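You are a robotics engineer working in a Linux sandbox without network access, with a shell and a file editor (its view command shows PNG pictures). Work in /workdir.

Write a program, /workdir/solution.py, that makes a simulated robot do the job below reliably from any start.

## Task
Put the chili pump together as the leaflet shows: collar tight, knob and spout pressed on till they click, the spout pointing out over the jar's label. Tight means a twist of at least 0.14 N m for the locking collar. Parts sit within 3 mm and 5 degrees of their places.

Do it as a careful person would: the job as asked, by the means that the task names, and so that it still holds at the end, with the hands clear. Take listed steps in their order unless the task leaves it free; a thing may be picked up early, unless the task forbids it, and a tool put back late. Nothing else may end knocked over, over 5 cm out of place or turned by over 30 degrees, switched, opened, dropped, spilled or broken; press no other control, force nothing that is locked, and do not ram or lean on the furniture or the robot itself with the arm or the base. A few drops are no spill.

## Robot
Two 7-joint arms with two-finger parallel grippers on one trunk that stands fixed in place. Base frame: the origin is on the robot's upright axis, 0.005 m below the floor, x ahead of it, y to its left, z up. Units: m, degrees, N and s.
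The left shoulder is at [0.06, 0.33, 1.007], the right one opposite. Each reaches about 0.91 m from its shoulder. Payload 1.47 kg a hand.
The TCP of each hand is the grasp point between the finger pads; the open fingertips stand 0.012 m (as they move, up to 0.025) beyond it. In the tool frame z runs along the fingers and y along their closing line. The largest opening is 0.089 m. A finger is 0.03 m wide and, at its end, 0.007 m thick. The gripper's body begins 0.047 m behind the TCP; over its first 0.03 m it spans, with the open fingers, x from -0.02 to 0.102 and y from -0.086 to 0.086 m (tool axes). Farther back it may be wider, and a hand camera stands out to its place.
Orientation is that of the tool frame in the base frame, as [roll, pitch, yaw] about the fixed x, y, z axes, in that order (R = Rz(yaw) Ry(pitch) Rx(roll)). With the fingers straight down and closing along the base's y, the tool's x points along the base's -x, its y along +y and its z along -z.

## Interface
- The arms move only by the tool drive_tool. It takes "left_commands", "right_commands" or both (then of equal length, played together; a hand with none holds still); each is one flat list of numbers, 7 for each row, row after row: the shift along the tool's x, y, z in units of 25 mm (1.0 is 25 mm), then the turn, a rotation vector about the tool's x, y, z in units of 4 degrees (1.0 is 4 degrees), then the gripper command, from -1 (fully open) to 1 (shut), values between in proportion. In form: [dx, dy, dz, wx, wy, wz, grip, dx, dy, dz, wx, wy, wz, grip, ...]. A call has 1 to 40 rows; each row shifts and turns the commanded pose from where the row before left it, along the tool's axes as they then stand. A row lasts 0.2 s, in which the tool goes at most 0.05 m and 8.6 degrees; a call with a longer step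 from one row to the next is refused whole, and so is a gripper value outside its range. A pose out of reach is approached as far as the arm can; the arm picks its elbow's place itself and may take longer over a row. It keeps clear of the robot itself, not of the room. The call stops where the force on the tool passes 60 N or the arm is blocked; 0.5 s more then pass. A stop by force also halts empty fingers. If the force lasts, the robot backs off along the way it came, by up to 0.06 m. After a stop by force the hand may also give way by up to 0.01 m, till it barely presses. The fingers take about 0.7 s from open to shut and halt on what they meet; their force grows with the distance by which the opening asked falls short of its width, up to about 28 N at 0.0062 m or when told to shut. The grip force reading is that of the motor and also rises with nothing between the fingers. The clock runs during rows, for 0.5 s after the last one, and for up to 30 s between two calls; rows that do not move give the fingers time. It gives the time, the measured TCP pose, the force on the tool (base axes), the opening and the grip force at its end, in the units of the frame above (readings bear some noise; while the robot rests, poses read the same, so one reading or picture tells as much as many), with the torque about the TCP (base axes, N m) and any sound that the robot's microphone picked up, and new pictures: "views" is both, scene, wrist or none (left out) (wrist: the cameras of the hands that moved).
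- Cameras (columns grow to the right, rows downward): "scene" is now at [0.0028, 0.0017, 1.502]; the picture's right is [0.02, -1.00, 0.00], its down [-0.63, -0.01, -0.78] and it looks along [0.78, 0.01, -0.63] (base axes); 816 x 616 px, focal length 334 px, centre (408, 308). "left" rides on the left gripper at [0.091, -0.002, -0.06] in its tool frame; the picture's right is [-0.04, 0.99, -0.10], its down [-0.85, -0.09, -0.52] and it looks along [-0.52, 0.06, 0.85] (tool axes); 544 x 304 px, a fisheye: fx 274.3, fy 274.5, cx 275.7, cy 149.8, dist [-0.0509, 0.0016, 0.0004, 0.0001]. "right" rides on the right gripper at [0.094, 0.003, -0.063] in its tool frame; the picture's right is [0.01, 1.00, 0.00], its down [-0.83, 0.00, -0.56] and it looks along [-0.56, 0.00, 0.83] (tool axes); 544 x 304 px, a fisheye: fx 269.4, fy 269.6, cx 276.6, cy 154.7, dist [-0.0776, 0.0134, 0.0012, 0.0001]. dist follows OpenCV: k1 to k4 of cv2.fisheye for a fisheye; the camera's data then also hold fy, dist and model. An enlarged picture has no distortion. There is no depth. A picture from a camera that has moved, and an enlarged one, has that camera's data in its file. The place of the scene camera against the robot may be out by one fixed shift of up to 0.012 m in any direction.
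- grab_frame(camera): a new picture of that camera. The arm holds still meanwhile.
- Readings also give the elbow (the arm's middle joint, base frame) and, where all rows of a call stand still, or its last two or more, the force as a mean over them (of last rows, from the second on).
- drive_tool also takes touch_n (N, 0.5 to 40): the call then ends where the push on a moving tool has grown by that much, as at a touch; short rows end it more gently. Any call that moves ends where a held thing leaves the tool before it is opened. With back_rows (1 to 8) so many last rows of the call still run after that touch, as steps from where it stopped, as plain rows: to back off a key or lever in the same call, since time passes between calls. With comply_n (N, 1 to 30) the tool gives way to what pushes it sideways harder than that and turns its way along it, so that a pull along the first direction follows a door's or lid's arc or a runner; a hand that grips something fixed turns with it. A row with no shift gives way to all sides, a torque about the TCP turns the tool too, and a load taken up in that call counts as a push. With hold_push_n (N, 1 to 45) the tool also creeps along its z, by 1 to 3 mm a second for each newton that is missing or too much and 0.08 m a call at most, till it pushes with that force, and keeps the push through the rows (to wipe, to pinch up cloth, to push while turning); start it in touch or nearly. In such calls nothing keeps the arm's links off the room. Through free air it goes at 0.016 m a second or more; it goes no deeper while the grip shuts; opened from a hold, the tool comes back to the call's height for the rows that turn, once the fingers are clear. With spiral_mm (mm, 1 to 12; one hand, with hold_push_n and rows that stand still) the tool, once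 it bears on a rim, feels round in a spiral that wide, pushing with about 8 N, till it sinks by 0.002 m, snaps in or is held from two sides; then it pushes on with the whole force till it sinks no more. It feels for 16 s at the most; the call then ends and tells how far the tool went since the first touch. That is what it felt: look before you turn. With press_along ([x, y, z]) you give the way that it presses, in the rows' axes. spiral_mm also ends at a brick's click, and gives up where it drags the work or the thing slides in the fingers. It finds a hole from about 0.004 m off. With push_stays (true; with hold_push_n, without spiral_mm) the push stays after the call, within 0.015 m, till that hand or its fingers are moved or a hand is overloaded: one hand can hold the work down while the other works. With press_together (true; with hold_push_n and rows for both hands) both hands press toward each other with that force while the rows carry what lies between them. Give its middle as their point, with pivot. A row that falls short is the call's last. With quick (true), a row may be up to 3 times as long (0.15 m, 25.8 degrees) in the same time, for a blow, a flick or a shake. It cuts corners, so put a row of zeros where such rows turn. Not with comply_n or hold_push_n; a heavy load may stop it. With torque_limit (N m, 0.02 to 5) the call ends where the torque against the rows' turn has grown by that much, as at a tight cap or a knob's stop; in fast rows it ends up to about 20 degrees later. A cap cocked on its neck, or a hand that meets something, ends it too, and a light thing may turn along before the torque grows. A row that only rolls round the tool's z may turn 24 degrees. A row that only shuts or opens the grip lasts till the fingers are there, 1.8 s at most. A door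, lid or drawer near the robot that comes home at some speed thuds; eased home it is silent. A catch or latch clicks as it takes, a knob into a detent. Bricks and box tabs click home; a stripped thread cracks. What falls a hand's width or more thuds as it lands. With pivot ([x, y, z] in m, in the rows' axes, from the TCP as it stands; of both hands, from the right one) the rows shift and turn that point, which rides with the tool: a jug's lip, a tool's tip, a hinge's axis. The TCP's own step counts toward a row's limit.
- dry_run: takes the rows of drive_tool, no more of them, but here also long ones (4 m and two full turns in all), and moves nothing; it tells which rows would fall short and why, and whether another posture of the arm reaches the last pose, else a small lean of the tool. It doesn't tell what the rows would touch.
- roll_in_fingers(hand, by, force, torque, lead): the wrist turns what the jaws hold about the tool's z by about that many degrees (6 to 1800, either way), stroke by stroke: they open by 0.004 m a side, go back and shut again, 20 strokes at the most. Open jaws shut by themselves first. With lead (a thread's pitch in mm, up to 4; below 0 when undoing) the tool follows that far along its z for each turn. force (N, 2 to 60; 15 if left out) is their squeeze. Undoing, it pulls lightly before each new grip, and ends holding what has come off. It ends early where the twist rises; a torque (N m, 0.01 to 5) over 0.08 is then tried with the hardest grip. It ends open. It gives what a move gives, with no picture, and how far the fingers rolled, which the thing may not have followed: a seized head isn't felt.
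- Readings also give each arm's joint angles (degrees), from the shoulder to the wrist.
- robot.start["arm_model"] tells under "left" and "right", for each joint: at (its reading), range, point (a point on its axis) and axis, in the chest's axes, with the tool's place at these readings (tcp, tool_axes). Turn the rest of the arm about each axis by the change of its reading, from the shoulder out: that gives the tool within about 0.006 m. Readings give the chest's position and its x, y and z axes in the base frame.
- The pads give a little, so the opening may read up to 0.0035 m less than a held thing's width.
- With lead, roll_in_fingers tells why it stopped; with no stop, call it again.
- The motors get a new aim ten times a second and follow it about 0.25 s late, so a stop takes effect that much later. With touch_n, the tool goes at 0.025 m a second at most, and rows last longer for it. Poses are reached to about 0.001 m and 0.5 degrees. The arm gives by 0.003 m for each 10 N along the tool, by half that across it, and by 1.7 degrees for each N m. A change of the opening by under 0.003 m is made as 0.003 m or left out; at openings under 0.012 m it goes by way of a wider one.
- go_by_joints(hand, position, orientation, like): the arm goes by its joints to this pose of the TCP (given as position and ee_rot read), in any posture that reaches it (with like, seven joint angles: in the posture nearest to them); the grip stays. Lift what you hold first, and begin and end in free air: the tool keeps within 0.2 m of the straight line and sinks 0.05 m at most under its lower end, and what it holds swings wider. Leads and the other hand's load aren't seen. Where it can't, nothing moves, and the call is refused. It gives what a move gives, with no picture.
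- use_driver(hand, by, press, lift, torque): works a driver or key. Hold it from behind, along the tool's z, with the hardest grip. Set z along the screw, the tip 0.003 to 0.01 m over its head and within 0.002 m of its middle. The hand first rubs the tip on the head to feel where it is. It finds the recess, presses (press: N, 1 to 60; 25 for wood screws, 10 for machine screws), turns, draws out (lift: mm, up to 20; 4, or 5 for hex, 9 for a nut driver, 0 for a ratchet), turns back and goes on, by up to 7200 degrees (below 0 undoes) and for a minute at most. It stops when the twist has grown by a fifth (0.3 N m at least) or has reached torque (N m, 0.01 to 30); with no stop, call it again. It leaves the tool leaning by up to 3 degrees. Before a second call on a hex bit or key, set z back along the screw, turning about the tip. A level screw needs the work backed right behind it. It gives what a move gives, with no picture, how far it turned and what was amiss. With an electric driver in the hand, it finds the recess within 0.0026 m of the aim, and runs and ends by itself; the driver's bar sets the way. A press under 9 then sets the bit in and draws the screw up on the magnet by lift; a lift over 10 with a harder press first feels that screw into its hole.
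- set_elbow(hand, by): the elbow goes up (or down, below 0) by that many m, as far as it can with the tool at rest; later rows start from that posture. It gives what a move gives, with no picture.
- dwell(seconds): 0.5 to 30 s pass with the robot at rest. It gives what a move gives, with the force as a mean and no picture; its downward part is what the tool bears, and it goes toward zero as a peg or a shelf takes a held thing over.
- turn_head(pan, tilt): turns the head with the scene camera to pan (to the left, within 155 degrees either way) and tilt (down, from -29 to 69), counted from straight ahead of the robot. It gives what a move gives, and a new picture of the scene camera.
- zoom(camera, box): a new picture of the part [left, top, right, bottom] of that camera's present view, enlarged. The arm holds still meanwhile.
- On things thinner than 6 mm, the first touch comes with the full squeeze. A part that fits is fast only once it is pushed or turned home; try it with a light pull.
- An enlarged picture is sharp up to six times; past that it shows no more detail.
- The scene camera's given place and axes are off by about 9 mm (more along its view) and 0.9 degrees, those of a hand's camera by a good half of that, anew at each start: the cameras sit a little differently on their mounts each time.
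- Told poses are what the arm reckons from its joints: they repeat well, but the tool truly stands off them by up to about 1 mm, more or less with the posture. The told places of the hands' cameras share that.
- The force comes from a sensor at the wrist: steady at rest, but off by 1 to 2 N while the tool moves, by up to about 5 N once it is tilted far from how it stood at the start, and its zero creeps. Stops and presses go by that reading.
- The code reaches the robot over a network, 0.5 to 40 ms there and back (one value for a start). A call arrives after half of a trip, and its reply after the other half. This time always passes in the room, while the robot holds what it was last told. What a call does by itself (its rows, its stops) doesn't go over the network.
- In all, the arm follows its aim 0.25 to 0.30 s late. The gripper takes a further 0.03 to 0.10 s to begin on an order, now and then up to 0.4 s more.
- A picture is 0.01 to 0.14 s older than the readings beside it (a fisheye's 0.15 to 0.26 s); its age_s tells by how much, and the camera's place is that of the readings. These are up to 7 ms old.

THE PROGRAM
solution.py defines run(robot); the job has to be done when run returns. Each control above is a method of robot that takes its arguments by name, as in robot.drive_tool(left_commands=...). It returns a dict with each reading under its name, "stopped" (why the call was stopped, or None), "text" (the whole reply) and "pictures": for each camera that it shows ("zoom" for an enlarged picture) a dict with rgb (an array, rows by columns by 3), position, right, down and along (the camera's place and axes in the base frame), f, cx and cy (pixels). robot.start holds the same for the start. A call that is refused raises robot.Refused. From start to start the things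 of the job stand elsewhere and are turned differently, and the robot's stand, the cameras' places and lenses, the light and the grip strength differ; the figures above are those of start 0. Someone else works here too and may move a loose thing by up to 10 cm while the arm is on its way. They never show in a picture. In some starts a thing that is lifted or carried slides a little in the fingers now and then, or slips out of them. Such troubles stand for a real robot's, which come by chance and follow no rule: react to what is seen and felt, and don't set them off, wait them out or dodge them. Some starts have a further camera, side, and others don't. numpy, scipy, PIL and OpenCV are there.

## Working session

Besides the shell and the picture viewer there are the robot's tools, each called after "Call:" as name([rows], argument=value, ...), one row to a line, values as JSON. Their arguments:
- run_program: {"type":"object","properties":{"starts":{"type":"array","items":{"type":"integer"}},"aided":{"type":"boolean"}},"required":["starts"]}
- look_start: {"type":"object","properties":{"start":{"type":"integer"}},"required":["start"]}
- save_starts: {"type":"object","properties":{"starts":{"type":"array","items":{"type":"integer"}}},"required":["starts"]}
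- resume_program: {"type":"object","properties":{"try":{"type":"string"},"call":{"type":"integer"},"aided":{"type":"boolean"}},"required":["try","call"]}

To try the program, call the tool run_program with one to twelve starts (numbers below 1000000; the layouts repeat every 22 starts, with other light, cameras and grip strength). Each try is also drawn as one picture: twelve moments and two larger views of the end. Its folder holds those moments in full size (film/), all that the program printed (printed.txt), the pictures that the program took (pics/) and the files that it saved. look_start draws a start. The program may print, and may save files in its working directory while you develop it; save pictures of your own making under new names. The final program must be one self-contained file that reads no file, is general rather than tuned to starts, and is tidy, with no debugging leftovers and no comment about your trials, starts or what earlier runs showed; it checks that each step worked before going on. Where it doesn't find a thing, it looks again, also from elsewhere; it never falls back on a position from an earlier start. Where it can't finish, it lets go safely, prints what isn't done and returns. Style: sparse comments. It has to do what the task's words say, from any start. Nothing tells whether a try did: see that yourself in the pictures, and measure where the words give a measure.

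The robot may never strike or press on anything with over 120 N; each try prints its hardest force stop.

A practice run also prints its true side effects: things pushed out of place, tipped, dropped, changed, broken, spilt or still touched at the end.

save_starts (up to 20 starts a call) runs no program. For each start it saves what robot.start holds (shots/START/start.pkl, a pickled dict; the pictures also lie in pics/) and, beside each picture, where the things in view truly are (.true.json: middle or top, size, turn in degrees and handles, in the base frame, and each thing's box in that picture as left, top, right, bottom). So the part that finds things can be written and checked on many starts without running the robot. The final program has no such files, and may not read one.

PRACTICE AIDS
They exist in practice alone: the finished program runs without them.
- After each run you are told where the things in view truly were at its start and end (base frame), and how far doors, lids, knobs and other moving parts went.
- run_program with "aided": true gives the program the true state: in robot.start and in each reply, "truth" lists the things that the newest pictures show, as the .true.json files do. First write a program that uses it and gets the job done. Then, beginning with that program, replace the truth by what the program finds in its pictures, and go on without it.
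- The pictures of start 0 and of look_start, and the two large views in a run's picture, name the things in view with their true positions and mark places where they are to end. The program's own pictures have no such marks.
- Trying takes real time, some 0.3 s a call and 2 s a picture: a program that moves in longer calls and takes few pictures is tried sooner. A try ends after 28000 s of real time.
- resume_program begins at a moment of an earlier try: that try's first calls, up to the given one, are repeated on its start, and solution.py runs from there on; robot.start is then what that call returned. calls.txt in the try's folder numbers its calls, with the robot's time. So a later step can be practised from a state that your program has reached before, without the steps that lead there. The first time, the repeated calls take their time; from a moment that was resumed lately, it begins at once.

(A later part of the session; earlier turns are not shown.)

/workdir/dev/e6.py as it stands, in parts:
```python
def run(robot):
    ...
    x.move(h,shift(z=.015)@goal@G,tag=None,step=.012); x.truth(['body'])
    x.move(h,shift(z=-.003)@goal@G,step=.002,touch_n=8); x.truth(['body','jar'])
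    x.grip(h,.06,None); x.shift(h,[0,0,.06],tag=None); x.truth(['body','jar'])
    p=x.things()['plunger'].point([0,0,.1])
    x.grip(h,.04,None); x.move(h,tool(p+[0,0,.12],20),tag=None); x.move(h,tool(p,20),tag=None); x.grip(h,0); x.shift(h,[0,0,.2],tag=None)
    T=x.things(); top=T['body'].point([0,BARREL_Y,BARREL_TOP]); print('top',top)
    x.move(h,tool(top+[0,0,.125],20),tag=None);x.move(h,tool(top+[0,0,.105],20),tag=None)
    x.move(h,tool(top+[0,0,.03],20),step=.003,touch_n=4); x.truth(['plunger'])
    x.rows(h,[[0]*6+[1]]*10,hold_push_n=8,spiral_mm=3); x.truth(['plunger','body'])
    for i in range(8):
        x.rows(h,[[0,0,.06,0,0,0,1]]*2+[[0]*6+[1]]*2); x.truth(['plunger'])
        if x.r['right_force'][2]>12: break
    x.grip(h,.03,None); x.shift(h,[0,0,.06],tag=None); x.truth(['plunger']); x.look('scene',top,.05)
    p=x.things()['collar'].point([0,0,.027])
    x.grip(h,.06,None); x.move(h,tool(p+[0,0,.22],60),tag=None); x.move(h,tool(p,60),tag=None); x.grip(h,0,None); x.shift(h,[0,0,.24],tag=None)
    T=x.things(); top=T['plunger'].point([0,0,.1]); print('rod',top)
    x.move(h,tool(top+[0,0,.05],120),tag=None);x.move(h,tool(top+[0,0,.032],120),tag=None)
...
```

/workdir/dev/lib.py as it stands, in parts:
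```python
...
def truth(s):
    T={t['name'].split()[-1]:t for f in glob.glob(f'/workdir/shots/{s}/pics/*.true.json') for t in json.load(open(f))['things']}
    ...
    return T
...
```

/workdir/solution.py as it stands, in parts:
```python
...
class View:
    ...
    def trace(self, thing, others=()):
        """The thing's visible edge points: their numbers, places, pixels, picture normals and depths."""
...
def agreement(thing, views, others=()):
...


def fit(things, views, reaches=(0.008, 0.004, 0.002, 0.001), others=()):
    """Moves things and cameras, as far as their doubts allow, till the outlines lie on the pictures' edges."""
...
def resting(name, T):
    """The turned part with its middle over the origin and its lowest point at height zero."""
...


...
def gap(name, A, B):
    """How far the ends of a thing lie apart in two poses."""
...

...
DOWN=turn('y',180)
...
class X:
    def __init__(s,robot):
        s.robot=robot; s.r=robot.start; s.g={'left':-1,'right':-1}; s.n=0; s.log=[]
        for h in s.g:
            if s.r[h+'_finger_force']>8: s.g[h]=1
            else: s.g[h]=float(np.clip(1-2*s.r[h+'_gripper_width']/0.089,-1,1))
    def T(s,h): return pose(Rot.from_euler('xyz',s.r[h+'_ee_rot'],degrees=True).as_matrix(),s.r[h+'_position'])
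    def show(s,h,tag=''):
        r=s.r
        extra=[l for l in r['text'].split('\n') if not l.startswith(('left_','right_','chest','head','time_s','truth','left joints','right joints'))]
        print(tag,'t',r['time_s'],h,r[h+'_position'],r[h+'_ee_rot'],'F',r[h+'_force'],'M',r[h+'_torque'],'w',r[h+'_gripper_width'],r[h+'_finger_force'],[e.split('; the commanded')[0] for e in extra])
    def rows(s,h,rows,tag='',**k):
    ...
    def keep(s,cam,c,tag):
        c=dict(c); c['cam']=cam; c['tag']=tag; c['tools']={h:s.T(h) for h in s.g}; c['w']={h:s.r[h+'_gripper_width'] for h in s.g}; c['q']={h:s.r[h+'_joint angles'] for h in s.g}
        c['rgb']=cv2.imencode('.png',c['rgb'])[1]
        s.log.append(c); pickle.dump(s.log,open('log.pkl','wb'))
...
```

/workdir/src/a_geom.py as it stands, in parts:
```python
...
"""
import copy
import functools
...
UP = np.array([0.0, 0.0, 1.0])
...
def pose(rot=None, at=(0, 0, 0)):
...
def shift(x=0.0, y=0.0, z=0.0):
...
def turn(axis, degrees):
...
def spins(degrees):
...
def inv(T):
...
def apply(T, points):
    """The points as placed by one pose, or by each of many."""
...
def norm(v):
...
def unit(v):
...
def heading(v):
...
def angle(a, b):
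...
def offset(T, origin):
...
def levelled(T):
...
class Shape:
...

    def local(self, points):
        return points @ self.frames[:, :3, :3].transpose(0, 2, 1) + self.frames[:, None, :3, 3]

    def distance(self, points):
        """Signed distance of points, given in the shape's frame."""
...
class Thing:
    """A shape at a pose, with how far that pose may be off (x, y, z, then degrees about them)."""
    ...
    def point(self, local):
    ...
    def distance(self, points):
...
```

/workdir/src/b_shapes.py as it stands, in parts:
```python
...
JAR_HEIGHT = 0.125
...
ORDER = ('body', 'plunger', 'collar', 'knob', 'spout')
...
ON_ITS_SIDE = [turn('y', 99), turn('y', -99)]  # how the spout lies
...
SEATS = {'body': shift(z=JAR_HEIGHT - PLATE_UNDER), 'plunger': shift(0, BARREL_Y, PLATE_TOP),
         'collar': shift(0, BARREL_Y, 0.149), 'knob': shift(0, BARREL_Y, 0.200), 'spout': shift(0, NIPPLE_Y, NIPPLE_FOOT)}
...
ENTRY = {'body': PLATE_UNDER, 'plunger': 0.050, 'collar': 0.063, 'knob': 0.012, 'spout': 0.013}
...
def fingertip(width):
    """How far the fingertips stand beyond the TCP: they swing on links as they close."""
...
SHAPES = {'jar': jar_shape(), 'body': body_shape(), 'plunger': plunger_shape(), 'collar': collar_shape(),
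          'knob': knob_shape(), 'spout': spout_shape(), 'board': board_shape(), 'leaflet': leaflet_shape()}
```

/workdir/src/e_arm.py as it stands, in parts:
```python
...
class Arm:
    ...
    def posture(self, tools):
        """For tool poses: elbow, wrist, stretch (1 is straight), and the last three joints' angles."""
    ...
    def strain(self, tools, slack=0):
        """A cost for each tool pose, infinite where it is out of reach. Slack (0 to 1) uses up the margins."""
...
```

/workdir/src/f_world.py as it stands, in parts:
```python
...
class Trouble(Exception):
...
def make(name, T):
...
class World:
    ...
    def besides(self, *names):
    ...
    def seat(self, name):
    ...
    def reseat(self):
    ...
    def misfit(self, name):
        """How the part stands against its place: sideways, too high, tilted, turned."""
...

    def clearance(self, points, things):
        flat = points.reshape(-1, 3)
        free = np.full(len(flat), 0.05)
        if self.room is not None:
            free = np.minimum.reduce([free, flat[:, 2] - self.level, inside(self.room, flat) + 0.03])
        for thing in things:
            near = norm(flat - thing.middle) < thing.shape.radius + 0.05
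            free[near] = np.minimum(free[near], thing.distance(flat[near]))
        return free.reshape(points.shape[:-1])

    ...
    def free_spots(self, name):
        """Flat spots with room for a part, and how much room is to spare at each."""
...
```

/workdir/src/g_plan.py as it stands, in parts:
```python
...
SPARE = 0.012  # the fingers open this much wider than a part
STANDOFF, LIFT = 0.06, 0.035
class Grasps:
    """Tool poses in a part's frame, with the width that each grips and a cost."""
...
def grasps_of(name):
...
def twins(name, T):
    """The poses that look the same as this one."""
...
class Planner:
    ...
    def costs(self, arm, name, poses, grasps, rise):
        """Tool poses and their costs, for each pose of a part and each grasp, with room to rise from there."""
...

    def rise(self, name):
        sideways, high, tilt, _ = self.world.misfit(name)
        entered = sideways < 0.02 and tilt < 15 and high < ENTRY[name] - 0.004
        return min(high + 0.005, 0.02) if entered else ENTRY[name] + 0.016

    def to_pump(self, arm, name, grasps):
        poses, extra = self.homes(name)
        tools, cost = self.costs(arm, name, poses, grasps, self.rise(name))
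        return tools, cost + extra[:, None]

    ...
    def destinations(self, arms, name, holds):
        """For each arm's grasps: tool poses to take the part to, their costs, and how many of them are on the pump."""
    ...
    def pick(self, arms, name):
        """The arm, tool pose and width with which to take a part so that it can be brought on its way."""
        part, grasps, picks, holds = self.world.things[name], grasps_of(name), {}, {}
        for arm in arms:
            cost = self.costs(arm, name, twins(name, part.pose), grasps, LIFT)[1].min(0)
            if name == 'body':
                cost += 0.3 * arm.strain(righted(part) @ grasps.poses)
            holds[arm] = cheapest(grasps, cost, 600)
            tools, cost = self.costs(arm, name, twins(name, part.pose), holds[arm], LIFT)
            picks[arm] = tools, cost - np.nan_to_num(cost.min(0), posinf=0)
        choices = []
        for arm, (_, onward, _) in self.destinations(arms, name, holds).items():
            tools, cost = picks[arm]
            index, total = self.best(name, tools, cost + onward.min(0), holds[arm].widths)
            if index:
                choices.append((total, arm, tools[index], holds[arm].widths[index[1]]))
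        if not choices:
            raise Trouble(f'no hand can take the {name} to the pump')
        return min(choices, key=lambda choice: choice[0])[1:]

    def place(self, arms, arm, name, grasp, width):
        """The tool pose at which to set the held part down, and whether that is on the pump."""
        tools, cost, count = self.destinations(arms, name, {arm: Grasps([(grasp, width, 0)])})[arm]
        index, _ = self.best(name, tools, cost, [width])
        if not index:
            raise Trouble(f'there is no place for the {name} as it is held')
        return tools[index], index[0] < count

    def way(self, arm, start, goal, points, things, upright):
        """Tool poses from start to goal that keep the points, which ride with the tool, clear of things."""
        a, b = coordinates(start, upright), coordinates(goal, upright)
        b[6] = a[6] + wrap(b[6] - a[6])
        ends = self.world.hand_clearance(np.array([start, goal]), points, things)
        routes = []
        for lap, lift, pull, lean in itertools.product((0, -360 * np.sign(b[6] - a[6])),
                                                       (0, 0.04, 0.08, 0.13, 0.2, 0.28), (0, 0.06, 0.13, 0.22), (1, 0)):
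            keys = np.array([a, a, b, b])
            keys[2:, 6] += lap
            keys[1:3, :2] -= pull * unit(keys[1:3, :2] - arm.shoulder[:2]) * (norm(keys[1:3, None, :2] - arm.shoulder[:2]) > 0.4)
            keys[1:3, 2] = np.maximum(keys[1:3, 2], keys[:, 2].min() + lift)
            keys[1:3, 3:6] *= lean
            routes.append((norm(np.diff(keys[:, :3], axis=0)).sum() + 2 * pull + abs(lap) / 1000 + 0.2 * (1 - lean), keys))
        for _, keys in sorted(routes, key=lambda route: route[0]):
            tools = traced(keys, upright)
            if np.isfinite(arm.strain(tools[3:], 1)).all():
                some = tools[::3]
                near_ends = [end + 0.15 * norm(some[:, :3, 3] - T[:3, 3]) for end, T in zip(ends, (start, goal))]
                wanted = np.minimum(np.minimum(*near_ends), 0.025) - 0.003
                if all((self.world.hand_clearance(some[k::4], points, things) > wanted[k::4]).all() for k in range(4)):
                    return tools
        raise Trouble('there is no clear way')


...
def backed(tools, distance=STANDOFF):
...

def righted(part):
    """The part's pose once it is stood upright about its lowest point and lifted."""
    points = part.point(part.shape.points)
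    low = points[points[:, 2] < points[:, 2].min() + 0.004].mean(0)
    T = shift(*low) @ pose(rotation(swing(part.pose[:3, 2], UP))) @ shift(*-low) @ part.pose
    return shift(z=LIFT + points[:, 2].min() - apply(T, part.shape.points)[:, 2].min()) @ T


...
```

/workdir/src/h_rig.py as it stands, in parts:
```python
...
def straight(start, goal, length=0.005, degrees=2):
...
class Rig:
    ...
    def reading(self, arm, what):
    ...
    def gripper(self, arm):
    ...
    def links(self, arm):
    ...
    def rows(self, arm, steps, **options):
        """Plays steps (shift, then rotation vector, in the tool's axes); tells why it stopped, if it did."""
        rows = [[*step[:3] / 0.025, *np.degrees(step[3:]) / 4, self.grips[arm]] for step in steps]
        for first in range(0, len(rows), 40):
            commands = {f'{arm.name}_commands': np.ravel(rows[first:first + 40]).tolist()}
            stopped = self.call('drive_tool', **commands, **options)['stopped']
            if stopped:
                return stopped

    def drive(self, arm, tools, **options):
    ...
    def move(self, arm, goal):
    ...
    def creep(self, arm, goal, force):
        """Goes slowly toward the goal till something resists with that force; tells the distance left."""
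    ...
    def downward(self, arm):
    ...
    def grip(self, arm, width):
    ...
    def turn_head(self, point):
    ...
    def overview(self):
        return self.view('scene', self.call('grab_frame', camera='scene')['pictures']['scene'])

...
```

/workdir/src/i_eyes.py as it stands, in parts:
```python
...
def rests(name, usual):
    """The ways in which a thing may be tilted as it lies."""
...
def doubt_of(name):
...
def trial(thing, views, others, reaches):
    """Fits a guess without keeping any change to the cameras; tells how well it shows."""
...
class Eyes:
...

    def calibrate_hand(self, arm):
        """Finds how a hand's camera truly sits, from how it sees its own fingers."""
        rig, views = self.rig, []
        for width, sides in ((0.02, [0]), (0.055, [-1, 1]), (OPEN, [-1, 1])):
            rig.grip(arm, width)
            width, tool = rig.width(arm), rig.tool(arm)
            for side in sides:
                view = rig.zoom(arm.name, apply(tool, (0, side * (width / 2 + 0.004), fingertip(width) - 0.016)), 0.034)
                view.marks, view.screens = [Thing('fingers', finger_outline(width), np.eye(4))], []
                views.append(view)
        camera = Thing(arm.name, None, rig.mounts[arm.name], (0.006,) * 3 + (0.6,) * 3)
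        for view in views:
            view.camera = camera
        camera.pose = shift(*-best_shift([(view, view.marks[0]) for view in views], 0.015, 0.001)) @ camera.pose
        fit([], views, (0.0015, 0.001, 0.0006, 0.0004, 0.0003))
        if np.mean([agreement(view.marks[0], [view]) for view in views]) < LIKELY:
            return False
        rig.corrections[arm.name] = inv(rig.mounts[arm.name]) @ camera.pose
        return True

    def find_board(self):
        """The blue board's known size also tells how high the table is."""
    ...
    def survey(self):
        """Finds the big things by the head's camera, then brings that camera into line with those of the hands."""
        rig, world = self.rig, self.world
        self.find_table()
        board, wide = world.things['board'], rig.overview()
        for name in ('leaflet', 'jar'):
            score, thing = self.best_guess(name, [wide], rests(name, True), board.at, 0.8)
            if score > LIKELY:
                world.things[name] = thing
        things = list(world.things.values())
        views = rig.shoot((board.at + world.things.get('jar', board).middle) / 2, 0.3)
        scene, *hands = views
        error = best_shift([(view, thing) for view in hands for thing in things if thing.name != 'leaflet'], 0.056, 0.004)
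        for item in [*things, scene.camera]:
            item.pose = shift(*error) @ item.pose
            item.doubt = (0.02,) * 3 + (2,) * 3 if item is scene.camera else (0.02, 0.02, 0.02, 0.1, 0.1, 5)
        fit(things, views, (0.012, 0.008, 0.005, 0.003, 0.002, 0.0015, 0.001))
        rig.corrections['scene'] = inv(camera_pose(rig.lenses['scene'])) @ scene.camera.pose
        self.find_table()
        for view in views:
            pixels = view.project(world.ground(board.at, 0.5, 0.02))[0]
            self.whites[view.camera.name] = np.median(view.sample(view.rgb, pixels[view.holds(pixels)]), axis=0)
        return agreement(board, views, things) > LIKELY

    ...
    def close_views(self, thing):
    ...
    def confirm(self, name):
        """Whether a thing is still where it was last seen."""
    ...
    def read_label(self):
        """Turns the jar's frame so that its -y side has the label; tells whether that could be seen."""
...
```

```bash
cd /workdir && python - <<'E'
s=open('src/a_geom.py').read()
s=s.replace('''    def local(self, points):''','''    def joined(self, other, T):
        both = copy.copy(self)
        both.frames = np.concatenate([self.frames, other.frames @ inv(T)])
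        both.halves, both.round = np.vstack([self.halves, other.halves]), np.append(self.round, other.round)
        edges = np.c_[apply(T, other.edges[:, :3]), other.edges[:, 3:6] @ T[:3, :3].T, other.edges[:, 6]]
        both.edges = np.vstack([self.edges, edges])
        return both

    def local(self, points):''')
open('src/a_geom.py','w').write(s)
E
cat >> src/b_shapes.py <<'E'
SHAPES['pump'] = SHAPES['jar'].joined(SHAPES['body'], SEATS['body'])
E
cat > src/j_job.py <<'E'


# ---------------------------------------------------------------- the job

TIGHT = 0.24  # N m, safely over what is asked
# How hard a held part is pushed in, and how far above its place it may come to rest.
PUSHES = {'body': (5, 0.002), 'plunger': (16, 0.002), 'collar': (6, 0.008), 'knob': (20, 0.007), 'spout': (10, 0.008)}


class Load:
    def __init__(self, arm, name, grasp, width):
        self.arm, self.name, self.grasp, self.width = arm, name, grasp, width


class Job:
    def __init__(self, robot):
        self.rig, self.world = Rig(robot), World()
        self.eyes, self.planner = Eyes(self.rig, self.world), Planner(self.world)
        self.load = None
        self.parked = set(self.rig.arms)
        self.fast = set()  # the parts that have clicked or are screwed tight

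    # ------------------------------------------------------------ getting about

    def travel(self, arm, goal):
        rig, load = self.rig, self.load
        other = next(other for other in rig.arms if other is not arm)
        self.park(other)
        self.parked.discard(arm)
        if norm(arm.posture(rig.tool(arm))[0] - rig.reading(arm, 'elbow')) > 0.05:
            rig.call('set_elbow', hand=arm.name, by=0.2)
        things = [*self.world.besides(load and load.name), rig.links(other),
                  Thing('gripper', rig.gripper(other).shape, rig.tool(other))]
        points = rig.gripper(arm).points
        if load:
            points = np.vstack([points, apply(inv(load.grasp), SHAPES[load.name].points)])
        tools = self.planner.way(arm, rig.tool(arm), goal, points, things, load.grasp if load and load.name == 'body' else DOWN)
        time = np.linspace(0, 1, len(tools) // 3 + 2)
        stopped = rig.drive(arm, tools[np.round((len(tools) - 1) * time ** 2 * (3 - 2 * time)).astype(int)])
        self.feel_load()
        if stopped:
            raise Trouble(stopped)
        if norm(rig.tool(arm)[:3, 3] - goal[:3, 3]) > 0.002:
            rig.move(arm, goal)

    def park(self, *arms):
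        for arm in arms:
            if arm not in self.parked and not (self.load and self.load.arm is arm):
                self.travel(arm, arm.rest)
                self.parked.add(arm)

    def prepare(self):
        rig, eyes = self.rig, self.eyes
        for arm in rig.arms:
            unwind = -np.sign(rig.reading(arm, 'joint angles')[6]) * arm.roll_sign
            rig.move(arm, rig.tool(arm) @ turn('z', 60 * unwind))
            self.parked.discard(arm)
            self.park(arm)
            if not eyes.calibrate_hand(arm):
                rig.move(arm, arm.rest @ turn('y', 20))
                eyes.calibrate_hand(arm)
                rig.move(arm, arm.rest)
        for y in (0, 0.3, -0.3):
            rig.turn_head(np.mean([arm.shoulder for arm in rig.arms], axis=0) + (0.6, y, -0.2))
            if eyes.find_board() and eyes.survey():
                return
        raise Trouble('the parts board was not found')

    # ------------------------------------------------------------ keeping track of things

    def peek(self, point):
        """Brings a free hand's camera over a point."""
        options = []
        for arm in self.rig.arms if not self.load else ():
            toward = turn('z', heading(point - arm.shoulder))
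            for lean, spin in itertools.product((0, 20, 40), spins(range(-135, 136, 45))):
                turned = toward @ turn('y', -lean) @ DOWN @ spin
                camera = turned @ self.rig.mounts[arm.name]
                tool = shift(*point - camera[:3, 3] - 0.42 * camera[:3, 2]) @ turned
                options.append((arm.strain(tool) + angle(camera[:3, 2], -UP) / 10, arm, tool))
        for cost, arm, tool in sorted(options, key=lambda option: option[0])[:3]:
            if np.isfinite(cost):
                with contextlib.suppress(Trouble):
                    return self.travel(arm, tool)

    def searches(self, name, hint):
        """Ever wider searches: near the hint, on top of the jar, all over the table, and from above."""
        world, seek = self.world, self.eyes.seek
        hint, board = np.r_[hint[:2], world.level], world.things.get('board')
        yield seek(name, hint, 0.25, True)
        yield seek(name, hint, 0.25, False)
        if 'jar' in world.things:
            top = world.things['jar'].point((0, 0, JAR_HEIGHT + 0.003))
            yield from (seek(name, top, 0.12, usual, top[2] - 0.02 * (name == 'body')) for usual in (False, True))
        for place, usual in itertools.product(((0.05, -0.4, 0), (0.05, 0.45, 0), (0.35, 0, 0)), (True, False)):
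            yield seek(name, (board.at if board else hint) + place, 0.25, usual)
        for thing in (world.things[other] for other in ('jar', 'board') if other in world.things):
            behind = thing.at + 0.08 * unit(thing.at * [1, 1, 0])
            self.peek(behind)
            yield from (seek(name, behind, 0.2, usual) for usual in (True, False))

    def discover(self, name, hint, patience=None):
        best = (0, None)
        for guess in itertools.islice(self.searches(name, hint), patience):
            best = max(best, guess, key=lambda guess: guess[0])
            if best[0] > SURE:
                break
        return best[1] if best[0] > LIKELY else None

    def find(self, name):
        """Makes sure of where a loose thing is now."""
        world = self.world
        if self.eyes.confirm(name):
            return
        self.park(*self.rig.arms)
        if self.eyes.confirm(name):
            return
        thing = self.discover(name, (world.things.pop(name, None) or world.things['board']).middle)
        if not thing:
            raise Trouble(f'the {name} was not found')
        world.things[name] = thing

    def find_pump(self):
        """Makes sure of where the jar is, with the parts that are in it."""
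        world, eyes = self.world, self.eyes
        if not world.fitted:
            self.find('jar')
            for side in (0.15, -0.15):
                if not eyes.read_label():
                    self.peek(world.things['jar'].point((0, side, 0)))
            return
        if not eyes.confirm('body'):
            self.park(*self.rig.arms)
            if not eyes.confirm('body'):
                last = {name: world.things.pop(name) for name in ('jar', *world.fitted)}
                pump = self.discover('pump', last['jar'].at)
                world.things.update(last)
                if not pump:
                    raise Trouble('the jar was not found')
                world.things.update(jar=make('jar', pump.pose), body=make('body', pump.pose @ SEATS['body']))
                eyes.confirm('body')
        world.things['jar'] = make('jar', world.things['body'].pose @ inv(SEATS['body']))
        world.reseat()

    # ------------------------------------------------------------ holding

    def feel_load(self):
        load = self.load
        if load:
            self.world.things[load.name] = make(load.name, self.rig.tool(load.arm) @ inv(load.grasp))
            if self.rig.width(load.arm) < min(load.width - 0.005, 0.012):
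                self.load = None
                raise Trouble(f'the {load.name} is not in the fingers')

    def held(self):
        """The held part, free to have slid and swung between the pads."""
        self.feel_load()
        part = self.world.things[self.load.name]
        part.doubt, part.doubt_axes = (0.006, 0.0003, 0.006, 0.7, 8, 0.7), self.rig.tool(self.load.arm)[:3, :3]
        return part

    def look_at_load(self):
        load, part = self.load, self.held()
        tool, views, best = self.rig.tool(load.arm), self.eyes.close_views(part), (0, None)
        pads = tool @ shift(z=fingertip(load.width) - 0.012)
        for swung in sorted(range(-90, 91, 10), key=abs):
            guess = copy.copy(part)
            guess.pose = pads @ turn('y', swung) @ inv(pads) @ part.pose
            score = trial(guess, views, self.world.besides(), (0.012, 0.006, 0.003, 0.0015, 0.0008)[part.name != 'body':])
            best = max(best, (score, guess), key=lambda guess: guess[0])
            if score > SURE:
                break
        if best[0] > LIKELY:
            load.grasp = inv(best[1].pose) @ tool
        self.feel_load()

    def close_on(self, arm, tool, width):
        if self.rig.creep(arm, tool, 5) > 0.0035:
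            self.withdraw(arm, width)
            raise Trouble('the fingers met something on their way')
        self.rig.grip(arm, 0)
        if not -0.0045 < self.rig.width(arm) - width < 0.0025:
            self.withdraw(arm, width)
            raise Trouble('the grip is not as wide as the part')

    def withdraw(self, arm, width):
        self.rig.grip(arm, max(width, self.rig.width(arm) - 0.008) + SPARE)
        self.load = None
        self.rig.drive(arm, straight(self.rig.tool(arm), backed(self.rig.tool(arm)), 0.012))

    def take(self, name):
        world, rig = self.world, self.rig
        for _ in range(4):
            arm, tool, width = self.planner.pick(rig.arms, name)
            planned = world.things[name].pose
            grasp = inv(planned) @ tool
            rig.grip(arm, width + SPARE)
            self.travel(arm, backed(tool))
            for thing in world.besides(name, 'leaflet', *world.fitted):
                if thing.distance(tool[None, :3, 3])[0] < 0.06:
                    self.eyes.confirm(thing.name)
            self.find(name)
            tool = world.things[name].pose @ grasp
            if gap(name, planned, world.things[name].pose) < 0.01 and self.planner.best(name, tool[None], np.zeros(1), [width])[0]:
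                rig.move(arm, backed(tool, 0.035))
                self.close_on(arm, tool, width)
                self.load = Load(arm, name, grasp, width)
                return
        raise Trouble(f'the {name} cannot be gripped')

    def lift(self):
        load, part = self.load, self.held()
        if not self.world.entered(load.name):
            self.rig.drive(load.arm, straight(self.rig.tool(load.arm), lifted(part) @ load.grasp, 0.008, 3))
        self.look_at_load()

    def set_down(self, tool):
        """Sets the held part on the table, as it was planned to lie there."""
        load = self.load
        lying = tool @ inv(load.grasp)
        self.travel(load.arm, shift(z=LIFT) @ tool)
        self.look_at_load()
        self.rig.drive(load.arm, straight(self.rig.tool(load.arm), shift(z=0.015) @ lying @ load.grasp))
        self.rig.creep(load.arm, shift(z=-0.008) @ lying @ load.grasp, 4)

    def align(self, yaw, height):
        """Brings the held part over its place, judging both in the same pictures; gives the tool pose at that place."""
        world, rig, load = self.world, self.rig, self.load
        for _ in range(3):
            part, base = self.held(), copy.copy(world.things['jar' if load.name == 'body' else 'body'])
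            base.doubt = doubt_of('jar')
            mouth = apply(world.seat(load.name), UP * ENTRY[load.name])
            views = rig.shoot(mouth, 0.14 if load.name == 'body' else 0.085)
            fit([part, base], views, (0.006, 0.003, 0.0015, 0.0008, 0.0005), world.besides(base.name, part.name))
            if agreement(base, views, world.besides()) < LIKELY:
                return None
            world.things[base.name] = base
            world.reseat()
            if agreement(part, views, world.besides()) > LIKELY:
                load.grasp = inv(part.pose) @ rig.tool(load.arm)
            else:
                self.look_at_load()
            home = world.seat(load.name) @ turn('z', yaw) @ load.grasp
            hover = shift(z=height) @ home
            if load.name in ('collar', 'knob'):
                rod = world.things['plunger']
                rod.doubt = (0.0003, 0.0003, 0.002, 0.7, 0.7, 0)
                trial(rod, views, world.besides(), (0.002, 0.001, 0.0005))
                hover = shift(*(rod.point(0.1 * UP) - hover[:3, 3] + load_offset(home, load))[:2]) @ hover
            error = offset(hover, rig.tool(load.arm))
            if norm(error[:2]) > 0.0004 or np.degrees(norm(error[3:])) > 0.6:
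                rig.drive(load.arm, straight(rig.tool(load.arm), hover))
            if norm(error[:2]) < 0.0015 and np.degrees(norm(error[3:])) < 2:
                return home

    def sink(self, home):
        """Lowers the held part into its place, feeling for the way in where it bears on a rim."""
        rig, arm, name = self.rig, self.load.arm, self.load.name
        force, proud = PUSHES[name]
        for attempt in range(3):
            if attempt:
                rig.rows(arm, np.zeros((4, 6)), hold_push_n=8, spiral_mm=3, press_along=rig.downward(arm).tolist())
                home = shift(*(rig.tool(arm) - home)[:2, 3]) @ home
            for push in (4, force):
                rig.creep(arm, shift(z=-0.004 - 0.0003 * push) @ home, push)
                high = (rig.tool(arm) - home)[2, 3]
                if high > ENTRY[name] - 0.003:
                    break
            self.feel_load()
            if high < proud:
                return True
        return False

    def deliver(self):
        world, rig, load = self.world, self.rig, self.load
        for _ in range(4):
            self.find_pump()
            tool, on_pump = self.planner.place(rig.arms, load)
            if not on_pump:
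                return self.set_down(tool)
            yaw, rise = heading((inv(world.seat(load.name)) @ tool @ inv(load.grasp))[:3, 0]), world.rise(load.name)
            if not world.entered(load.name):
                self.travel(load.arm, shift(z=rise) @ tool)
            home = self.align(yaw, rise)
            if home is not None and load.name == 'body' and rig.creep(load.arm, shift(z=0.016) @ home, 5) < 0.004:
                home = self.align(yaw, 0.014)
            if home is not None:
                clicks = rig.clicks
                if self.sink(home):
                    return self.fast.add(load.name) if rig.clicks > clicks and load.name != 'collar' else None
                rig.move(load.arm, shift(z=0.012) @ rig.tool(load.arm))
                self.feel_load()
        raise Trouble(f'the {load.name} does not go into its place')

    # ------------------------------------------------------------ making fast

    def stroke(self, name, grasps, sweeps):
        """The arm, the grasp and the part's spin at its start that are best for turning it by one of the sweeps."""
        part, choices = self.world.things[name], []
        for arm, (sweep, bonus) in itertools.product(self.rig.arms, sweeps.items()):
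            starts = twins(name, part.pose)
            stages = [self.planner.costs(arm, name, starts @ spin, grasps, 0)
                      for spin in spins(np.linspace(0, sweep, int(abs(sweep)) // 30 + 2))]
            cost = np.mean([cost for _, cost in stages], axis=0) - bonus
            index, total = self.planner.best(name, stages[0][0], cost, grasps.widths)
            if index:
                choices.append((total, arm, inv(part.pose) @ stages[0][0][index], grasps.widths[index[1]], sweep))
        if not choices:
            raise Trouble(f'no hand can turn the {name}')
        return min(choices, key=lambda choice: choice[0])[1:]

    def twist(self, arm, centre, degrees, pace, **options):
        """Turns the hand about the upright through a point; tells how far it went and whether it stopped."""
        start = self.rig.tool(arm)
        count = int(abs(degrees) / pace) + 1
        step = np.r_[0, 0, 0, np.radians(degrees / count) * start[2, :3]]
        if 'hold_push_n' in options:
            options['press_along'] = self.rig.downward(arm).tolist()
        stopped = self.rig.rows(arm, [step] * count, pivot=apply(inv(start), centre).tolist(), **options)
        return heading((self.rig.tool(arm) @ inv(start))[:3, 0]), stopped

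    def tighten(self):
        """Screws the collar down. Bearing on it keeps the jar from turning along."""
        world, rig = self.world, self.rig
        world.things['collar'].pose = shift(z=world.misfit('collar')[1]) @ world.seat('collar')
        arm, grasp, width, sweep = self.stroke('collar', grasps_of('collar'), {-165: 1, -105: 0.6, -60: 0, -30: -2})
        rig.grip(arm, width + SPARE)
        self.travel(arm, backed(world.things['collar'].pose @ grasp))
        grasp, high = pose(world.things['collar'].pose[:3, :3]) @ grasp, world.misfit('collar')[1]
        for _ in range(int(2000 / -sweep)):
            if not self.eyes.confirm('body'):
                break
            centre = world.seat('collar')[:3, 3] + high * UP
            self.close_on(arm, shift(*centre) @ grasp, width)
            turned, stopped = self.twist(arm, centre, sweep, 7, hold_push_n=10, torque_limit=0.12)
            if stopped:
                more, stopped = self.twist(arm, centre, max(sweep - turned - 10, -60), 1.5, hold_push_n=18, torque_limit=TIGHT)
                turned += more
            high = max(high + turned / 360 * 0.002, 0)
            rig.grip(arm, width + SPARE)
            if stopped:
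                self.fast.add('collar')
                break
            self.twist(arm, centre, -turned, 8)
        self.withdraw(arm, width)

    def swivel(self):
        """Turns the spout on its nipple till it points out over the label."""
        world, rig = self.world, self.rig
        _, high, _, yaw = world.misfit('spout')
        world.things['spout'].pose = world.seat('spout') @ shift(z=high) @ turn('z', yaw)
        arm, grasp, width, _ = self.stroke('spout', grasps_of('spout'), {-yaw: 0})
        rig.grip(arm, width + SPARE)
        self.travel(arm, backed(world.things['spout'].pose @ grasp))
        if self.eyes.confirm('body') and self.eyes.confirm('spout'):
            _, high, _, yaw = world.misfit('spout')
            self.close_on(arm, world.seat('spout') @ shift(z=high) @ turn('z', yaw) @ grasp, width)
            for _ in range(3):
                self.twist(arm, world.seat('spout')[:3, 3], -yaw, 5)
                world.things['spout'].pose = world.seat('spout') @ shift(z=high)
                if not (self.eyes.confirm('body') and self.eyes.confirm('spout')) or abs(yaw := world.misfit('spout')[3]) < 1:
                    break
            self.withdraw(arm, width)

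    def press(self, name):
        """Presses a part home with the shut fingertips."""
        world, rig, choices = self.world, self.rig, []
        crown = {'plunger': (0, 0, 0.1), 'knob': (0, 0, 0.023), 'spout': (0, -0.011, 0.061)}[name]
        pokes = Grasps([(shift(*crown) @ spin @ turn('y', tilt) @ DOWN @ shift(z=-fingertip(0)), -SPARE, abs(tilt) / 15)
                        for tilt in range(-28, 29, 7) for spin in spins(range(0, 360, 30))])
        for arm in rig.arms:
            tools, cost = self.planner.costs(arm, name, world.things[name].pose[None], pokes, 0)
            index, total = self.planner.best(name, tools, cost, pokes.widths)
            if index:
                choices.append((total, arm, pokes.poses[index[1]]))
        if not choices:
            raise Trouble(f'no hand can press the {name}')
        _, arm, poke = min(choices, key=lambda choice: choice[0])
        rig.grip(arm, 0)
        self.travel(arm, shift(z=0.025) @ levelled(world.things[name].pose) @ poke)
        if self.eyes.confirm(name):
            touching, clicks = levelled(world.things[name].pose) @ poke, rig.clicks
            rig.move(arm, shift(z=0.006) @ touching)
            rig.creep(arm, shift(z=-0.01) @ touching, 4)
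            for force in (15, 30, 45) if name != 'plunger' else (20,):
                if rig.clicks == clicks:
                    rig.rows(arm, np.zeros((6, 6)), hold_push_n=force, press_along=rig.downward(arm).tolist())
            rig.drive(arm, straight(rig.tool(arm), shift(z=0.04) @ rig.tool(arm), 0.008))
            self.fast.add(name)

    # ------------------------------------------------------------ the steps

    def advance(self, name):
        """Does the next thing that a part needs; tells whether it needs nothing more."""
        world = self.world
        self.find_pump()
        self.find(name)
        sideways, high, tilt, yaw = world.misfit(name)
        if not world.entered(name) or name == 'body' and (max(sideways, high) > 0.003 or max(tilt, abs(yaw)) > 3):
            self.fast.discard(name)
            self.take(name)
            self.lift()
            self.deliver()
            self.feel_load()
            self.withdraw(self.load.arm, self.load.width)
        elif name == 'spout' and abs(yaw) > 2.5:
            self.swivel()
        elif name == 'collar' and (name not in self.fast or high > 0.002):
            self.tighten()
        elif name != 'body' and (high > 0.002 or name != 'plunger' and name not in self.fast):
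            self.press(name)
        else:
            return True
        return False

    def let_go(self):
        """Puts down whatever is held, on a free spot if there is a way to one."""
        with contextlib.suppress(Trouble):
            if self.load and not self.world.entered(self.load.name):
                self.set_down(self.planner.lay_aside(self.load))
        if self.load:
            arm, width = self.load.arm, self.load.width
            self.rig.creep(arm, shift(z=self.world.level - self.rig.tool(arm)[2, 3]) @ self.rig.tool(arm), 4)
            with contextlib.suppress(Trouble):
                self.feel_load()
            self.withdraw(arm, width)

    def install(self, name):
        for _ in range(14):
            try:
                if self.advance(name):
                    return self.world.fitted.append(name)
            except Trouble as trouble:
                print(f'{name}: {trouble}')
                self.let_go()
        raise Trouble(f'the {name} could not be fitted')

    def assemble(self):
        self.prepare()
        for name in ORDER:
            thing = self.discover(name, self.world.things['board'].at, 2)
            if thing:
                self.world.things[name] = thing
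        for name in ORDER:
            self.install(name)


def run(robot):
    job = Job(robot)
    try:
        job.assemble()
    except Trouble as trouble:
        print(f'Stopped: {trouble}.')
    with contextlib.suppress(Trouble):
        job.park(*job.rig.arms)
    missing = [name for name in ORDER if name not in job.world.fitted]
    print('Not done: ' + ', '.join(missing) + '.' if missing else 'The pump is put together.')
E
python - <<'E'
s=open('/workdir/src/j_job.py').read()
s=s.replace("shift(*(rod.point(0.1 * UP) - hover[:3, 3] + load_offset(home, load))[:2]) @ hover","shift(*(rod.point(0.1 * UP) - world.seat('knob')[:3, 3])[:2]) @ hover")
s=s.replace('''            for side in (0.15, -0.15):
                if not eyes.read_label():
                    self.peek(world.things['jar'].point((0, side, 0)))
            return
''','''            for side in (0.15, -0.15, 0):
                if eyes.read_label():
                    return
                self.peek(world.things['jar'].point((0, side, 0)))
            raise Trouble('the label was not seen')
''')
open('/workdir/src/j_job.py','w').write(s)
s=open('/workdir/src/g_plan.py').read()
a=s.index('    def rise(self'); b=s.index('    def to_pump')
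s=s[:a]+s[b:]
s=s.replace('self.rise(name)','self.world.rise(name)')
a=s.index('    def place(self'); b=s.index('    def way(self')
s=s[:a]+'''    def place(self, arms, load):
        """The tool pose at which to set the held part down, and whether that is on the pump."""
        tools, cost, count = self.destinations(arms, load.name, {load.arm: Grasps([(load.grasp, load.width, 0)])})[load.arm]
        index, _ = self.best(load.name, tools, cost, [load.width])
        if not index:
            raise Trouble(f'there is no place for the {load.name} as it is held')
        return tools[index], index[0] < count

    def lay_aside(self, load):
        """The tool pose at which to lay the held part on a free spot nearby."""
        spots, _ = self.world.free_spots(load.name)
        spots = spots[np.argsort(norm(spots - self.world.things[load.name].at))[:60:6]]
        poses = [shift(*spot) @ resting(SHAPES[load.name], spin @ tilt)
                 for spot in spots for tilt in rests(load.name, True) for spin in spins(range(0, 360, 20))]
        tools, cost = self.costs(load.arm, load.name, np.reshape(poses, (-1, 4, 4)), Grasps([(load.grasp, load.width, 0)]), LIFT)
        index, _ = self.best(load.name, tools, cost, [load.width])
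        if not index:
            raise Trouble(f'there is no free spot for the {load.name}')
        return tools[index]

'''+s[b:]
s=s.replace('''def righted(part):
    """The part's pose once it is stood upright about its lowest point and lifted."""
''','''def lifted(part):
    """The part's pose when just picked up. The body is also stood upright, about its lowest point."""
    if part.name != 'body':
        return shift(z=LIFT) @ part.pose
''').replace('righted(part)','lifted(part)')
open('/workdir/src/g_plan.py','w').write(s)
s=open('/workdir/src/f_world.py').read()
s=s.replace('''    def clearance(self''','''    def entered(self, name):
        sideways, high, tilt, yaw = self.misfit(name)
        if name == 'body':
            return sideways < 0.02 and -0.006 < high < 0.03 and abs(yaw) < 30
        return sideways < 0.006 and -0.006 < high < ENTRY[name] - 0.003 and tilt < 20

    def rise(self, name):
        """How far above its place a part has to be brought before it is lowered."""
        return self.misfit(name)[1] + 0.004 if self.entered(name) else ENTRY[name] + 0.016

    def clearance(self''')
open('/workdir/src/f_world.py','w').write(s)
E
cat > dev/debug.py <<'E'


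# ======== dev hooks
import time as _t, pickle as _p, traceback as _tb
np.set_printoptions(precision=4, suppress=True, linewidth=170)
_D = dict(n=0, truth={}, views=[], job=None, depth=0)
def _log(*a):
    with open('log.txt', 'a') as f: print(f"{_D['job'].rig.state['time_s']:6.1f}" if _D['job'] else '', ' ' * _D['depth'], *a, file=f)
def _pz(T): return f"{T[:3,3].round(4)} lean {angle(T[:3,2],UP):.1f}@{heading(T[:3,2]):.0f} x@{heading(T[:3,0]):.1f}"
_call = Rig.call
def call(self, control, **k):
    r = _call(self, control, **k)
    for t in r.get('truth') or []: _D['truth'][t['name'].split()[-1]] = t
    if control not in ('zoom', 'grab_frame'):
        h = k.get('hand') or ('left' if 'left_commands' in k else 'right')
        extra = [l.split('; the commanded')[0].replace('the force on the tool changed by as much as was asked', 'TOUCH') for l in r['text'].split('\n') if not l.startswith(('left_', 'right_', 'chest', 'head', 'time_s', 'truth', 'left joints', 'right joints'))]
        o = {a: b for a, b in k.items() if not a.endswith('commands') and a not in ('pivot', 'press_along')}
        _log('.', h[0], len(k.get(h + '_commands', [])) // 7, o or '', r[h + '_position'], r[h + '_ee_rot'], 'F', r[h + '_force'], 'Mz', r[h + '_torque'][2], 'w', r[h + '_gripper_width'], *extra)
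    return r
Rig.call = call
def _draw(tag, views, things):
    ims = []
    for v in views:
        im = v.rgb.copy()
        for t in things:
            for p in v.trace(t, _D['job'].world.besides())[2]: cv2.circle(im, tuple(int(x) for x in np.round(p * 16)), 14, (0, 255, 0), -1, cv2.LINE_AA, 4)
        ims.append(np.pad(im, ((0, max(0, 616 - im.shape[0])), (0, 0), (0, 0)))[:616])
    _D['n'] += 1
    if ims: cv2.imwrite(f"d{_D['n']:03d}_{tag}.jpg", np.hstack(ims)[..., ::-1], [1, 80])
    return f"d{_D['n']:03d}"
_shoot = Rig.shoot
def shoot(self, *a):
    _D['views'] = _shoot(self, *a); return _D['views']
Rig.shoot = shoot
def _err(t):
    tr = _D['truth'].get(t.name)
    return '' if not tr else f"err {((t.middle - tr['centre']) * 1000).round(1)} true yaw {tr['yaw']} tilt {tr['tilt']}"
def _wrap(cls, name, after=None, before=None):
    f = getattr(cls, name)
    def g(self, *a, **k):
        if cls is Job: _D['job'] = self if hasattr(self, 'rig') else None
        if before is not False: _log(name, before(self, *a) if before else '')
        _D['depth'] += 1; t0 = _t.process_time()
        try: r = f(self, *a, **k)
        except Trouble as e:
            if not hasattr(e, 'seen'): e.seen = 1; _log('TROUBLE in', name, e)
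            raise
        finally: _D['depth'] -= 1
        if after: _log(name, '->', after(self, r, *a), f'{_t.process_time() - t0:.1f}s')
        return r
    setattr(cls, name, g)
def _dump(tag):
    j = _D['job']; w = j.world
    _p.dump(dict(things={n: t.pose for n, t in w.things.items()}, fitted=w.fitted, level=w.level, table=w.table, room=w.room, tools=[j.rig.tool(a) for a in j.rig.arms],
                 load=j.load and (j.load.arm.name, j.load.name, j.load.grasp, j.load.width)), open(f"w{_D['n']:03d}_{tag}.pkl", 'wb')); return f"w{_D['n']:03d}"
_wrap(Eyes, 'calibrate_hand', lambda s, r, arm: (r, (offset(s.rig.corrections[arm.name], np.eye(4)) * [1000, 1000, 1000, 57.3, 57.3, 57.3]).round(2)), False)
_wrap(Eyes, 'survey', lambda s, r: (r, s.world.level, (offset(s.rig.corrections['scene'], np.eye(4)) * [1000, 1000, 1000, 57.3, 57.3, 57.3]).round(2), list(s.world.things), _draw('survey', _D['views'], s.world.besides())), False)
_wrap(Eyes, 'check', lambda s, r, t: f"{t.name} {r:.2f} {_pz(t.pose)} {_err(t)} {_draw(t.name, _D['views'], [t])}", False)
_wrap(Eyes, 'best_guess', lambda s, r, n, v, tilts, *a: f"{n} {len(tilts)} {r[0]:.2f}", False)
_wrap(Planner, 'pick', lambda s, r, *a: (r[0].name, _pz(r[1]), r[2]), lambda s, *a: _dump('pick'))
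_wrap(Planner, 'place', lambda s, r, *a: (_pz(r[0]), r[1]), lambda s, *a: _dump('place'))
_wrap(Job, 'prepare')
_wrap(Job, 'travel', None, lambda s, arm, g: arm.name + ' ' + _pz(g))
_wrap(Job, 'advance', lambda s, r, n: (n, r, np.round(s.world.misfit(n), 4)), lambda s, n: n)
_wrap(Job, 'look_at_load', lambda s, r: f"{agreement(s.world.things[s.load.name], _D['views'], s.world.besides()):.2f} {_pz(s.world.things[s.load.name].pose)} {_err(s.world.things[s.load.name])} {_draw('load', _D['views'], [s.world.things[s.load.name]])}", False)
_wrap(Job, 'align', lambda s, r, *a: f"{r is not None and _pz(r)} {_draw('align', _D['views'], [s.world.things[n] for n in {s.load.name, 'body'}])}")
_wrap(Job, 'sink', lambda s, r, h: (r, round((s.rig.tool(s.load.arm) - h)[2, 3], 4)))
_wrap(Job, 'stroke', lambda s, r, *a: (r[0].name, _pz(r[1]), r[3]), False)
for _n in ('tighten', 'swivel', 'press', 'let_go', 'set_down', 'peek'): _wrap(Job, _n)
E
cat > dev/mk.sh <<'E'
#!/bin/bash
cd /workdir; if [ "$1" = final ]; then cat src/*.py > solution.py; else cat src/*.py dev/debug.py $@ > solution.py; fi; python -m py_compile solution.py; wc -l solution.py
E
cat > dev/l.sh <<'E'
#!/bin/bash
# l.sh start : log of the newest run of that start
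cat $(ls -d /workdir/runs/*_start$1 | tail -1)/log.txt
E
chmod +x dev/*.sh; sed -i "s/self.clicks += .*/self.clicks += 'click' in reply['text']/" src/h_rig.py; sed -i 's/^import copy/import contextlib\nimport copy/' src/a_geom.py; dev/mk.sh
cat > dev/t2.py <<'E'
from lib import *
import time
def world(s):
    T=truth(s); W=World(); W.level=T['jar']['foot_top_z'][0]
    for n in ('jar','body','plunger','collar','knob','board'):
        if n in T: W.things[n]=make(n,shift(*T[n]['centre'][:2],T[n]['foot_top_z'][0])@turn('z',T[n]['yaw']))
    W.things['spout']=make('spout',shift(*T['spout']['centre'][:2],W.level)@resting(SHAPES['spout'],turn('z',s*77)@ON_ITS_SIDE[s%2]))
    W.table=ConvexHull([(.47,-.7),(.47,.7),(1.2,.7),(1.2,-.7)]).equations; W.room=ConvexHull([(0,-.7),(0,.7),(1.2,.7),(1.2,-.7)]).equations
    return W
def pz(T): return f"{T[:3,3].round(3)} lean {angle(T[:3,2],-UP):.0f}@{heading(T[:3,2]):.0f}"
if __name__=='__main__':
  for n in ORDER: t0=time.time(); print(n,len(grasps_of(n).poses),round(time.time()-t0,1))
  for s in map(int,sys.argv[1:]):
    d=pickle.load(open(f'../shots/{s}/start.pkl','rb')); arms=[Arm(h,d) for h in ('left','right')]; W=world(s); P=Planner(W)
    for n in ORDER:
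        t0=time.time(); out=''
        try:
          for k in range(3):
            arm,tool,w=P.pick(arms,n); L=Load(arm,n,inv(W.things[n].pose)@tool,w); t2,on=P.place(arms,L)
            out+=f" | {arm.name} {pz(tool)} -> {pz(t2)}"; W.things[n].pose=t2@inv(L.grasp)
            if on: break
        except Trouble as e: out+=' FAIL '+str(e)
        print(s,n,out,f'{time.time()-t0:.1f}s'); W.things[n].pose=W.seat(n); W.fitted.append(n)
E
cd dev; python t2.py 3 4 15 16
```

```text
1845 solution.py
body 2820 2.1
plunger 255 0.1
collar 261 0.0
knob 261 0.1
spout 4842 5.1
3 body  | right [ 0.564 -0.16   0.929] lean 10@68 -> [0.594 0.006 0.935] lean 10@100 0.3s
3 plunger  | right [ 0.613 -0.275  0.866] lean 10@-21 -> [0.59  0.009 0.984] lean 10@40 0.4s
3 collar  | right [ 0.512 -0.245  0.787] lean 0@-77 -> [0.593 0.013 0.942] lean 0@-50 0.5s
3 knob  | right [ 0.487 -0.298  0.788] lean 10@179 -> [0.595 0.008 0.994] lean 10@115 0.6s
3 spout  FAIL there is no place for the spout as it is held 8.7s
4 body  | left [ 0.684 -0.087  0.924] lean 40@25 -> [0.681 0.147 0.93 ] lean 40@-44 1.0s
4 plunger  | right [ 0.738 -0.184  0.866] lean 30@65 -> [0.685 0.124 0.984] lean 30@31 0.3s
4 collar  | left [ 0.674 -0.168  0.786] lean 20@-38 -> [0.682 0.135 0.941] lean 20@-14 0.9s
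4 knob  | left [ 0.606 -0.241  0.788] lean 30@-65 -> [0.688 0.14  0.994] lean 30@-44 0.3s
4 spout  FAIL no hand can take the spout to the pump 5.8s
15 body  | right [ 0.69  -0.154  0.931] lean 20@10 -> [0.639 0.026 0.937] lean 20@82 0.2s
15 plunger  | right [ 0.733 -0.28   0.87 ] lean 10@4 -> [0.636 0.035 0.988] lean 10@37 0.4s
15 collar  | right [ 0.627 -0.291  0.791] lean 10@63 -> [0.637 0.036 0.946] lean 10@37 0.5s
15 knob  | right [ 0.625 -0.359  0.792] lean 10@53 -> [0.636 0.036 0.998] lean 10@37 0.5s
15 spout  | right [ 0.772 -0.411  0.778] lean 14@31 -> [ 0.568 -0.104  0.778] lean 14@-24 | left [ 0.579 -0.061  0.777] lean 59@20 -> [0.703 0.054 0.905] lean 40@-98 15.9s
16 body  | left [ 0.636 -0.086  0.928] lean 20@-72 -> [0.639 0.148 0.934] lean 20@-110 0.2s
16 plunger  | right [ 0.745 -0.164  0.866] lean 20@-7 -> [0.627 0.13  0.984] lean 20@40 0.3s
16 collar  | right [ 0.637 -0.251  0.787] lean 20@71 -> [0.628 0.131 0.942] lean 20@40 0.3s
16 knob  | right [ 0.725 -0.22   0.788] lean 20@64 -> [0.627 0.131 0.994] lean 20@40 0.2s
16 spout  | right [ 0.82  -0.279  0.775] lean 39@-28 -> [0.683 0.093 0.9  ] lean 60@70 0.1s
```

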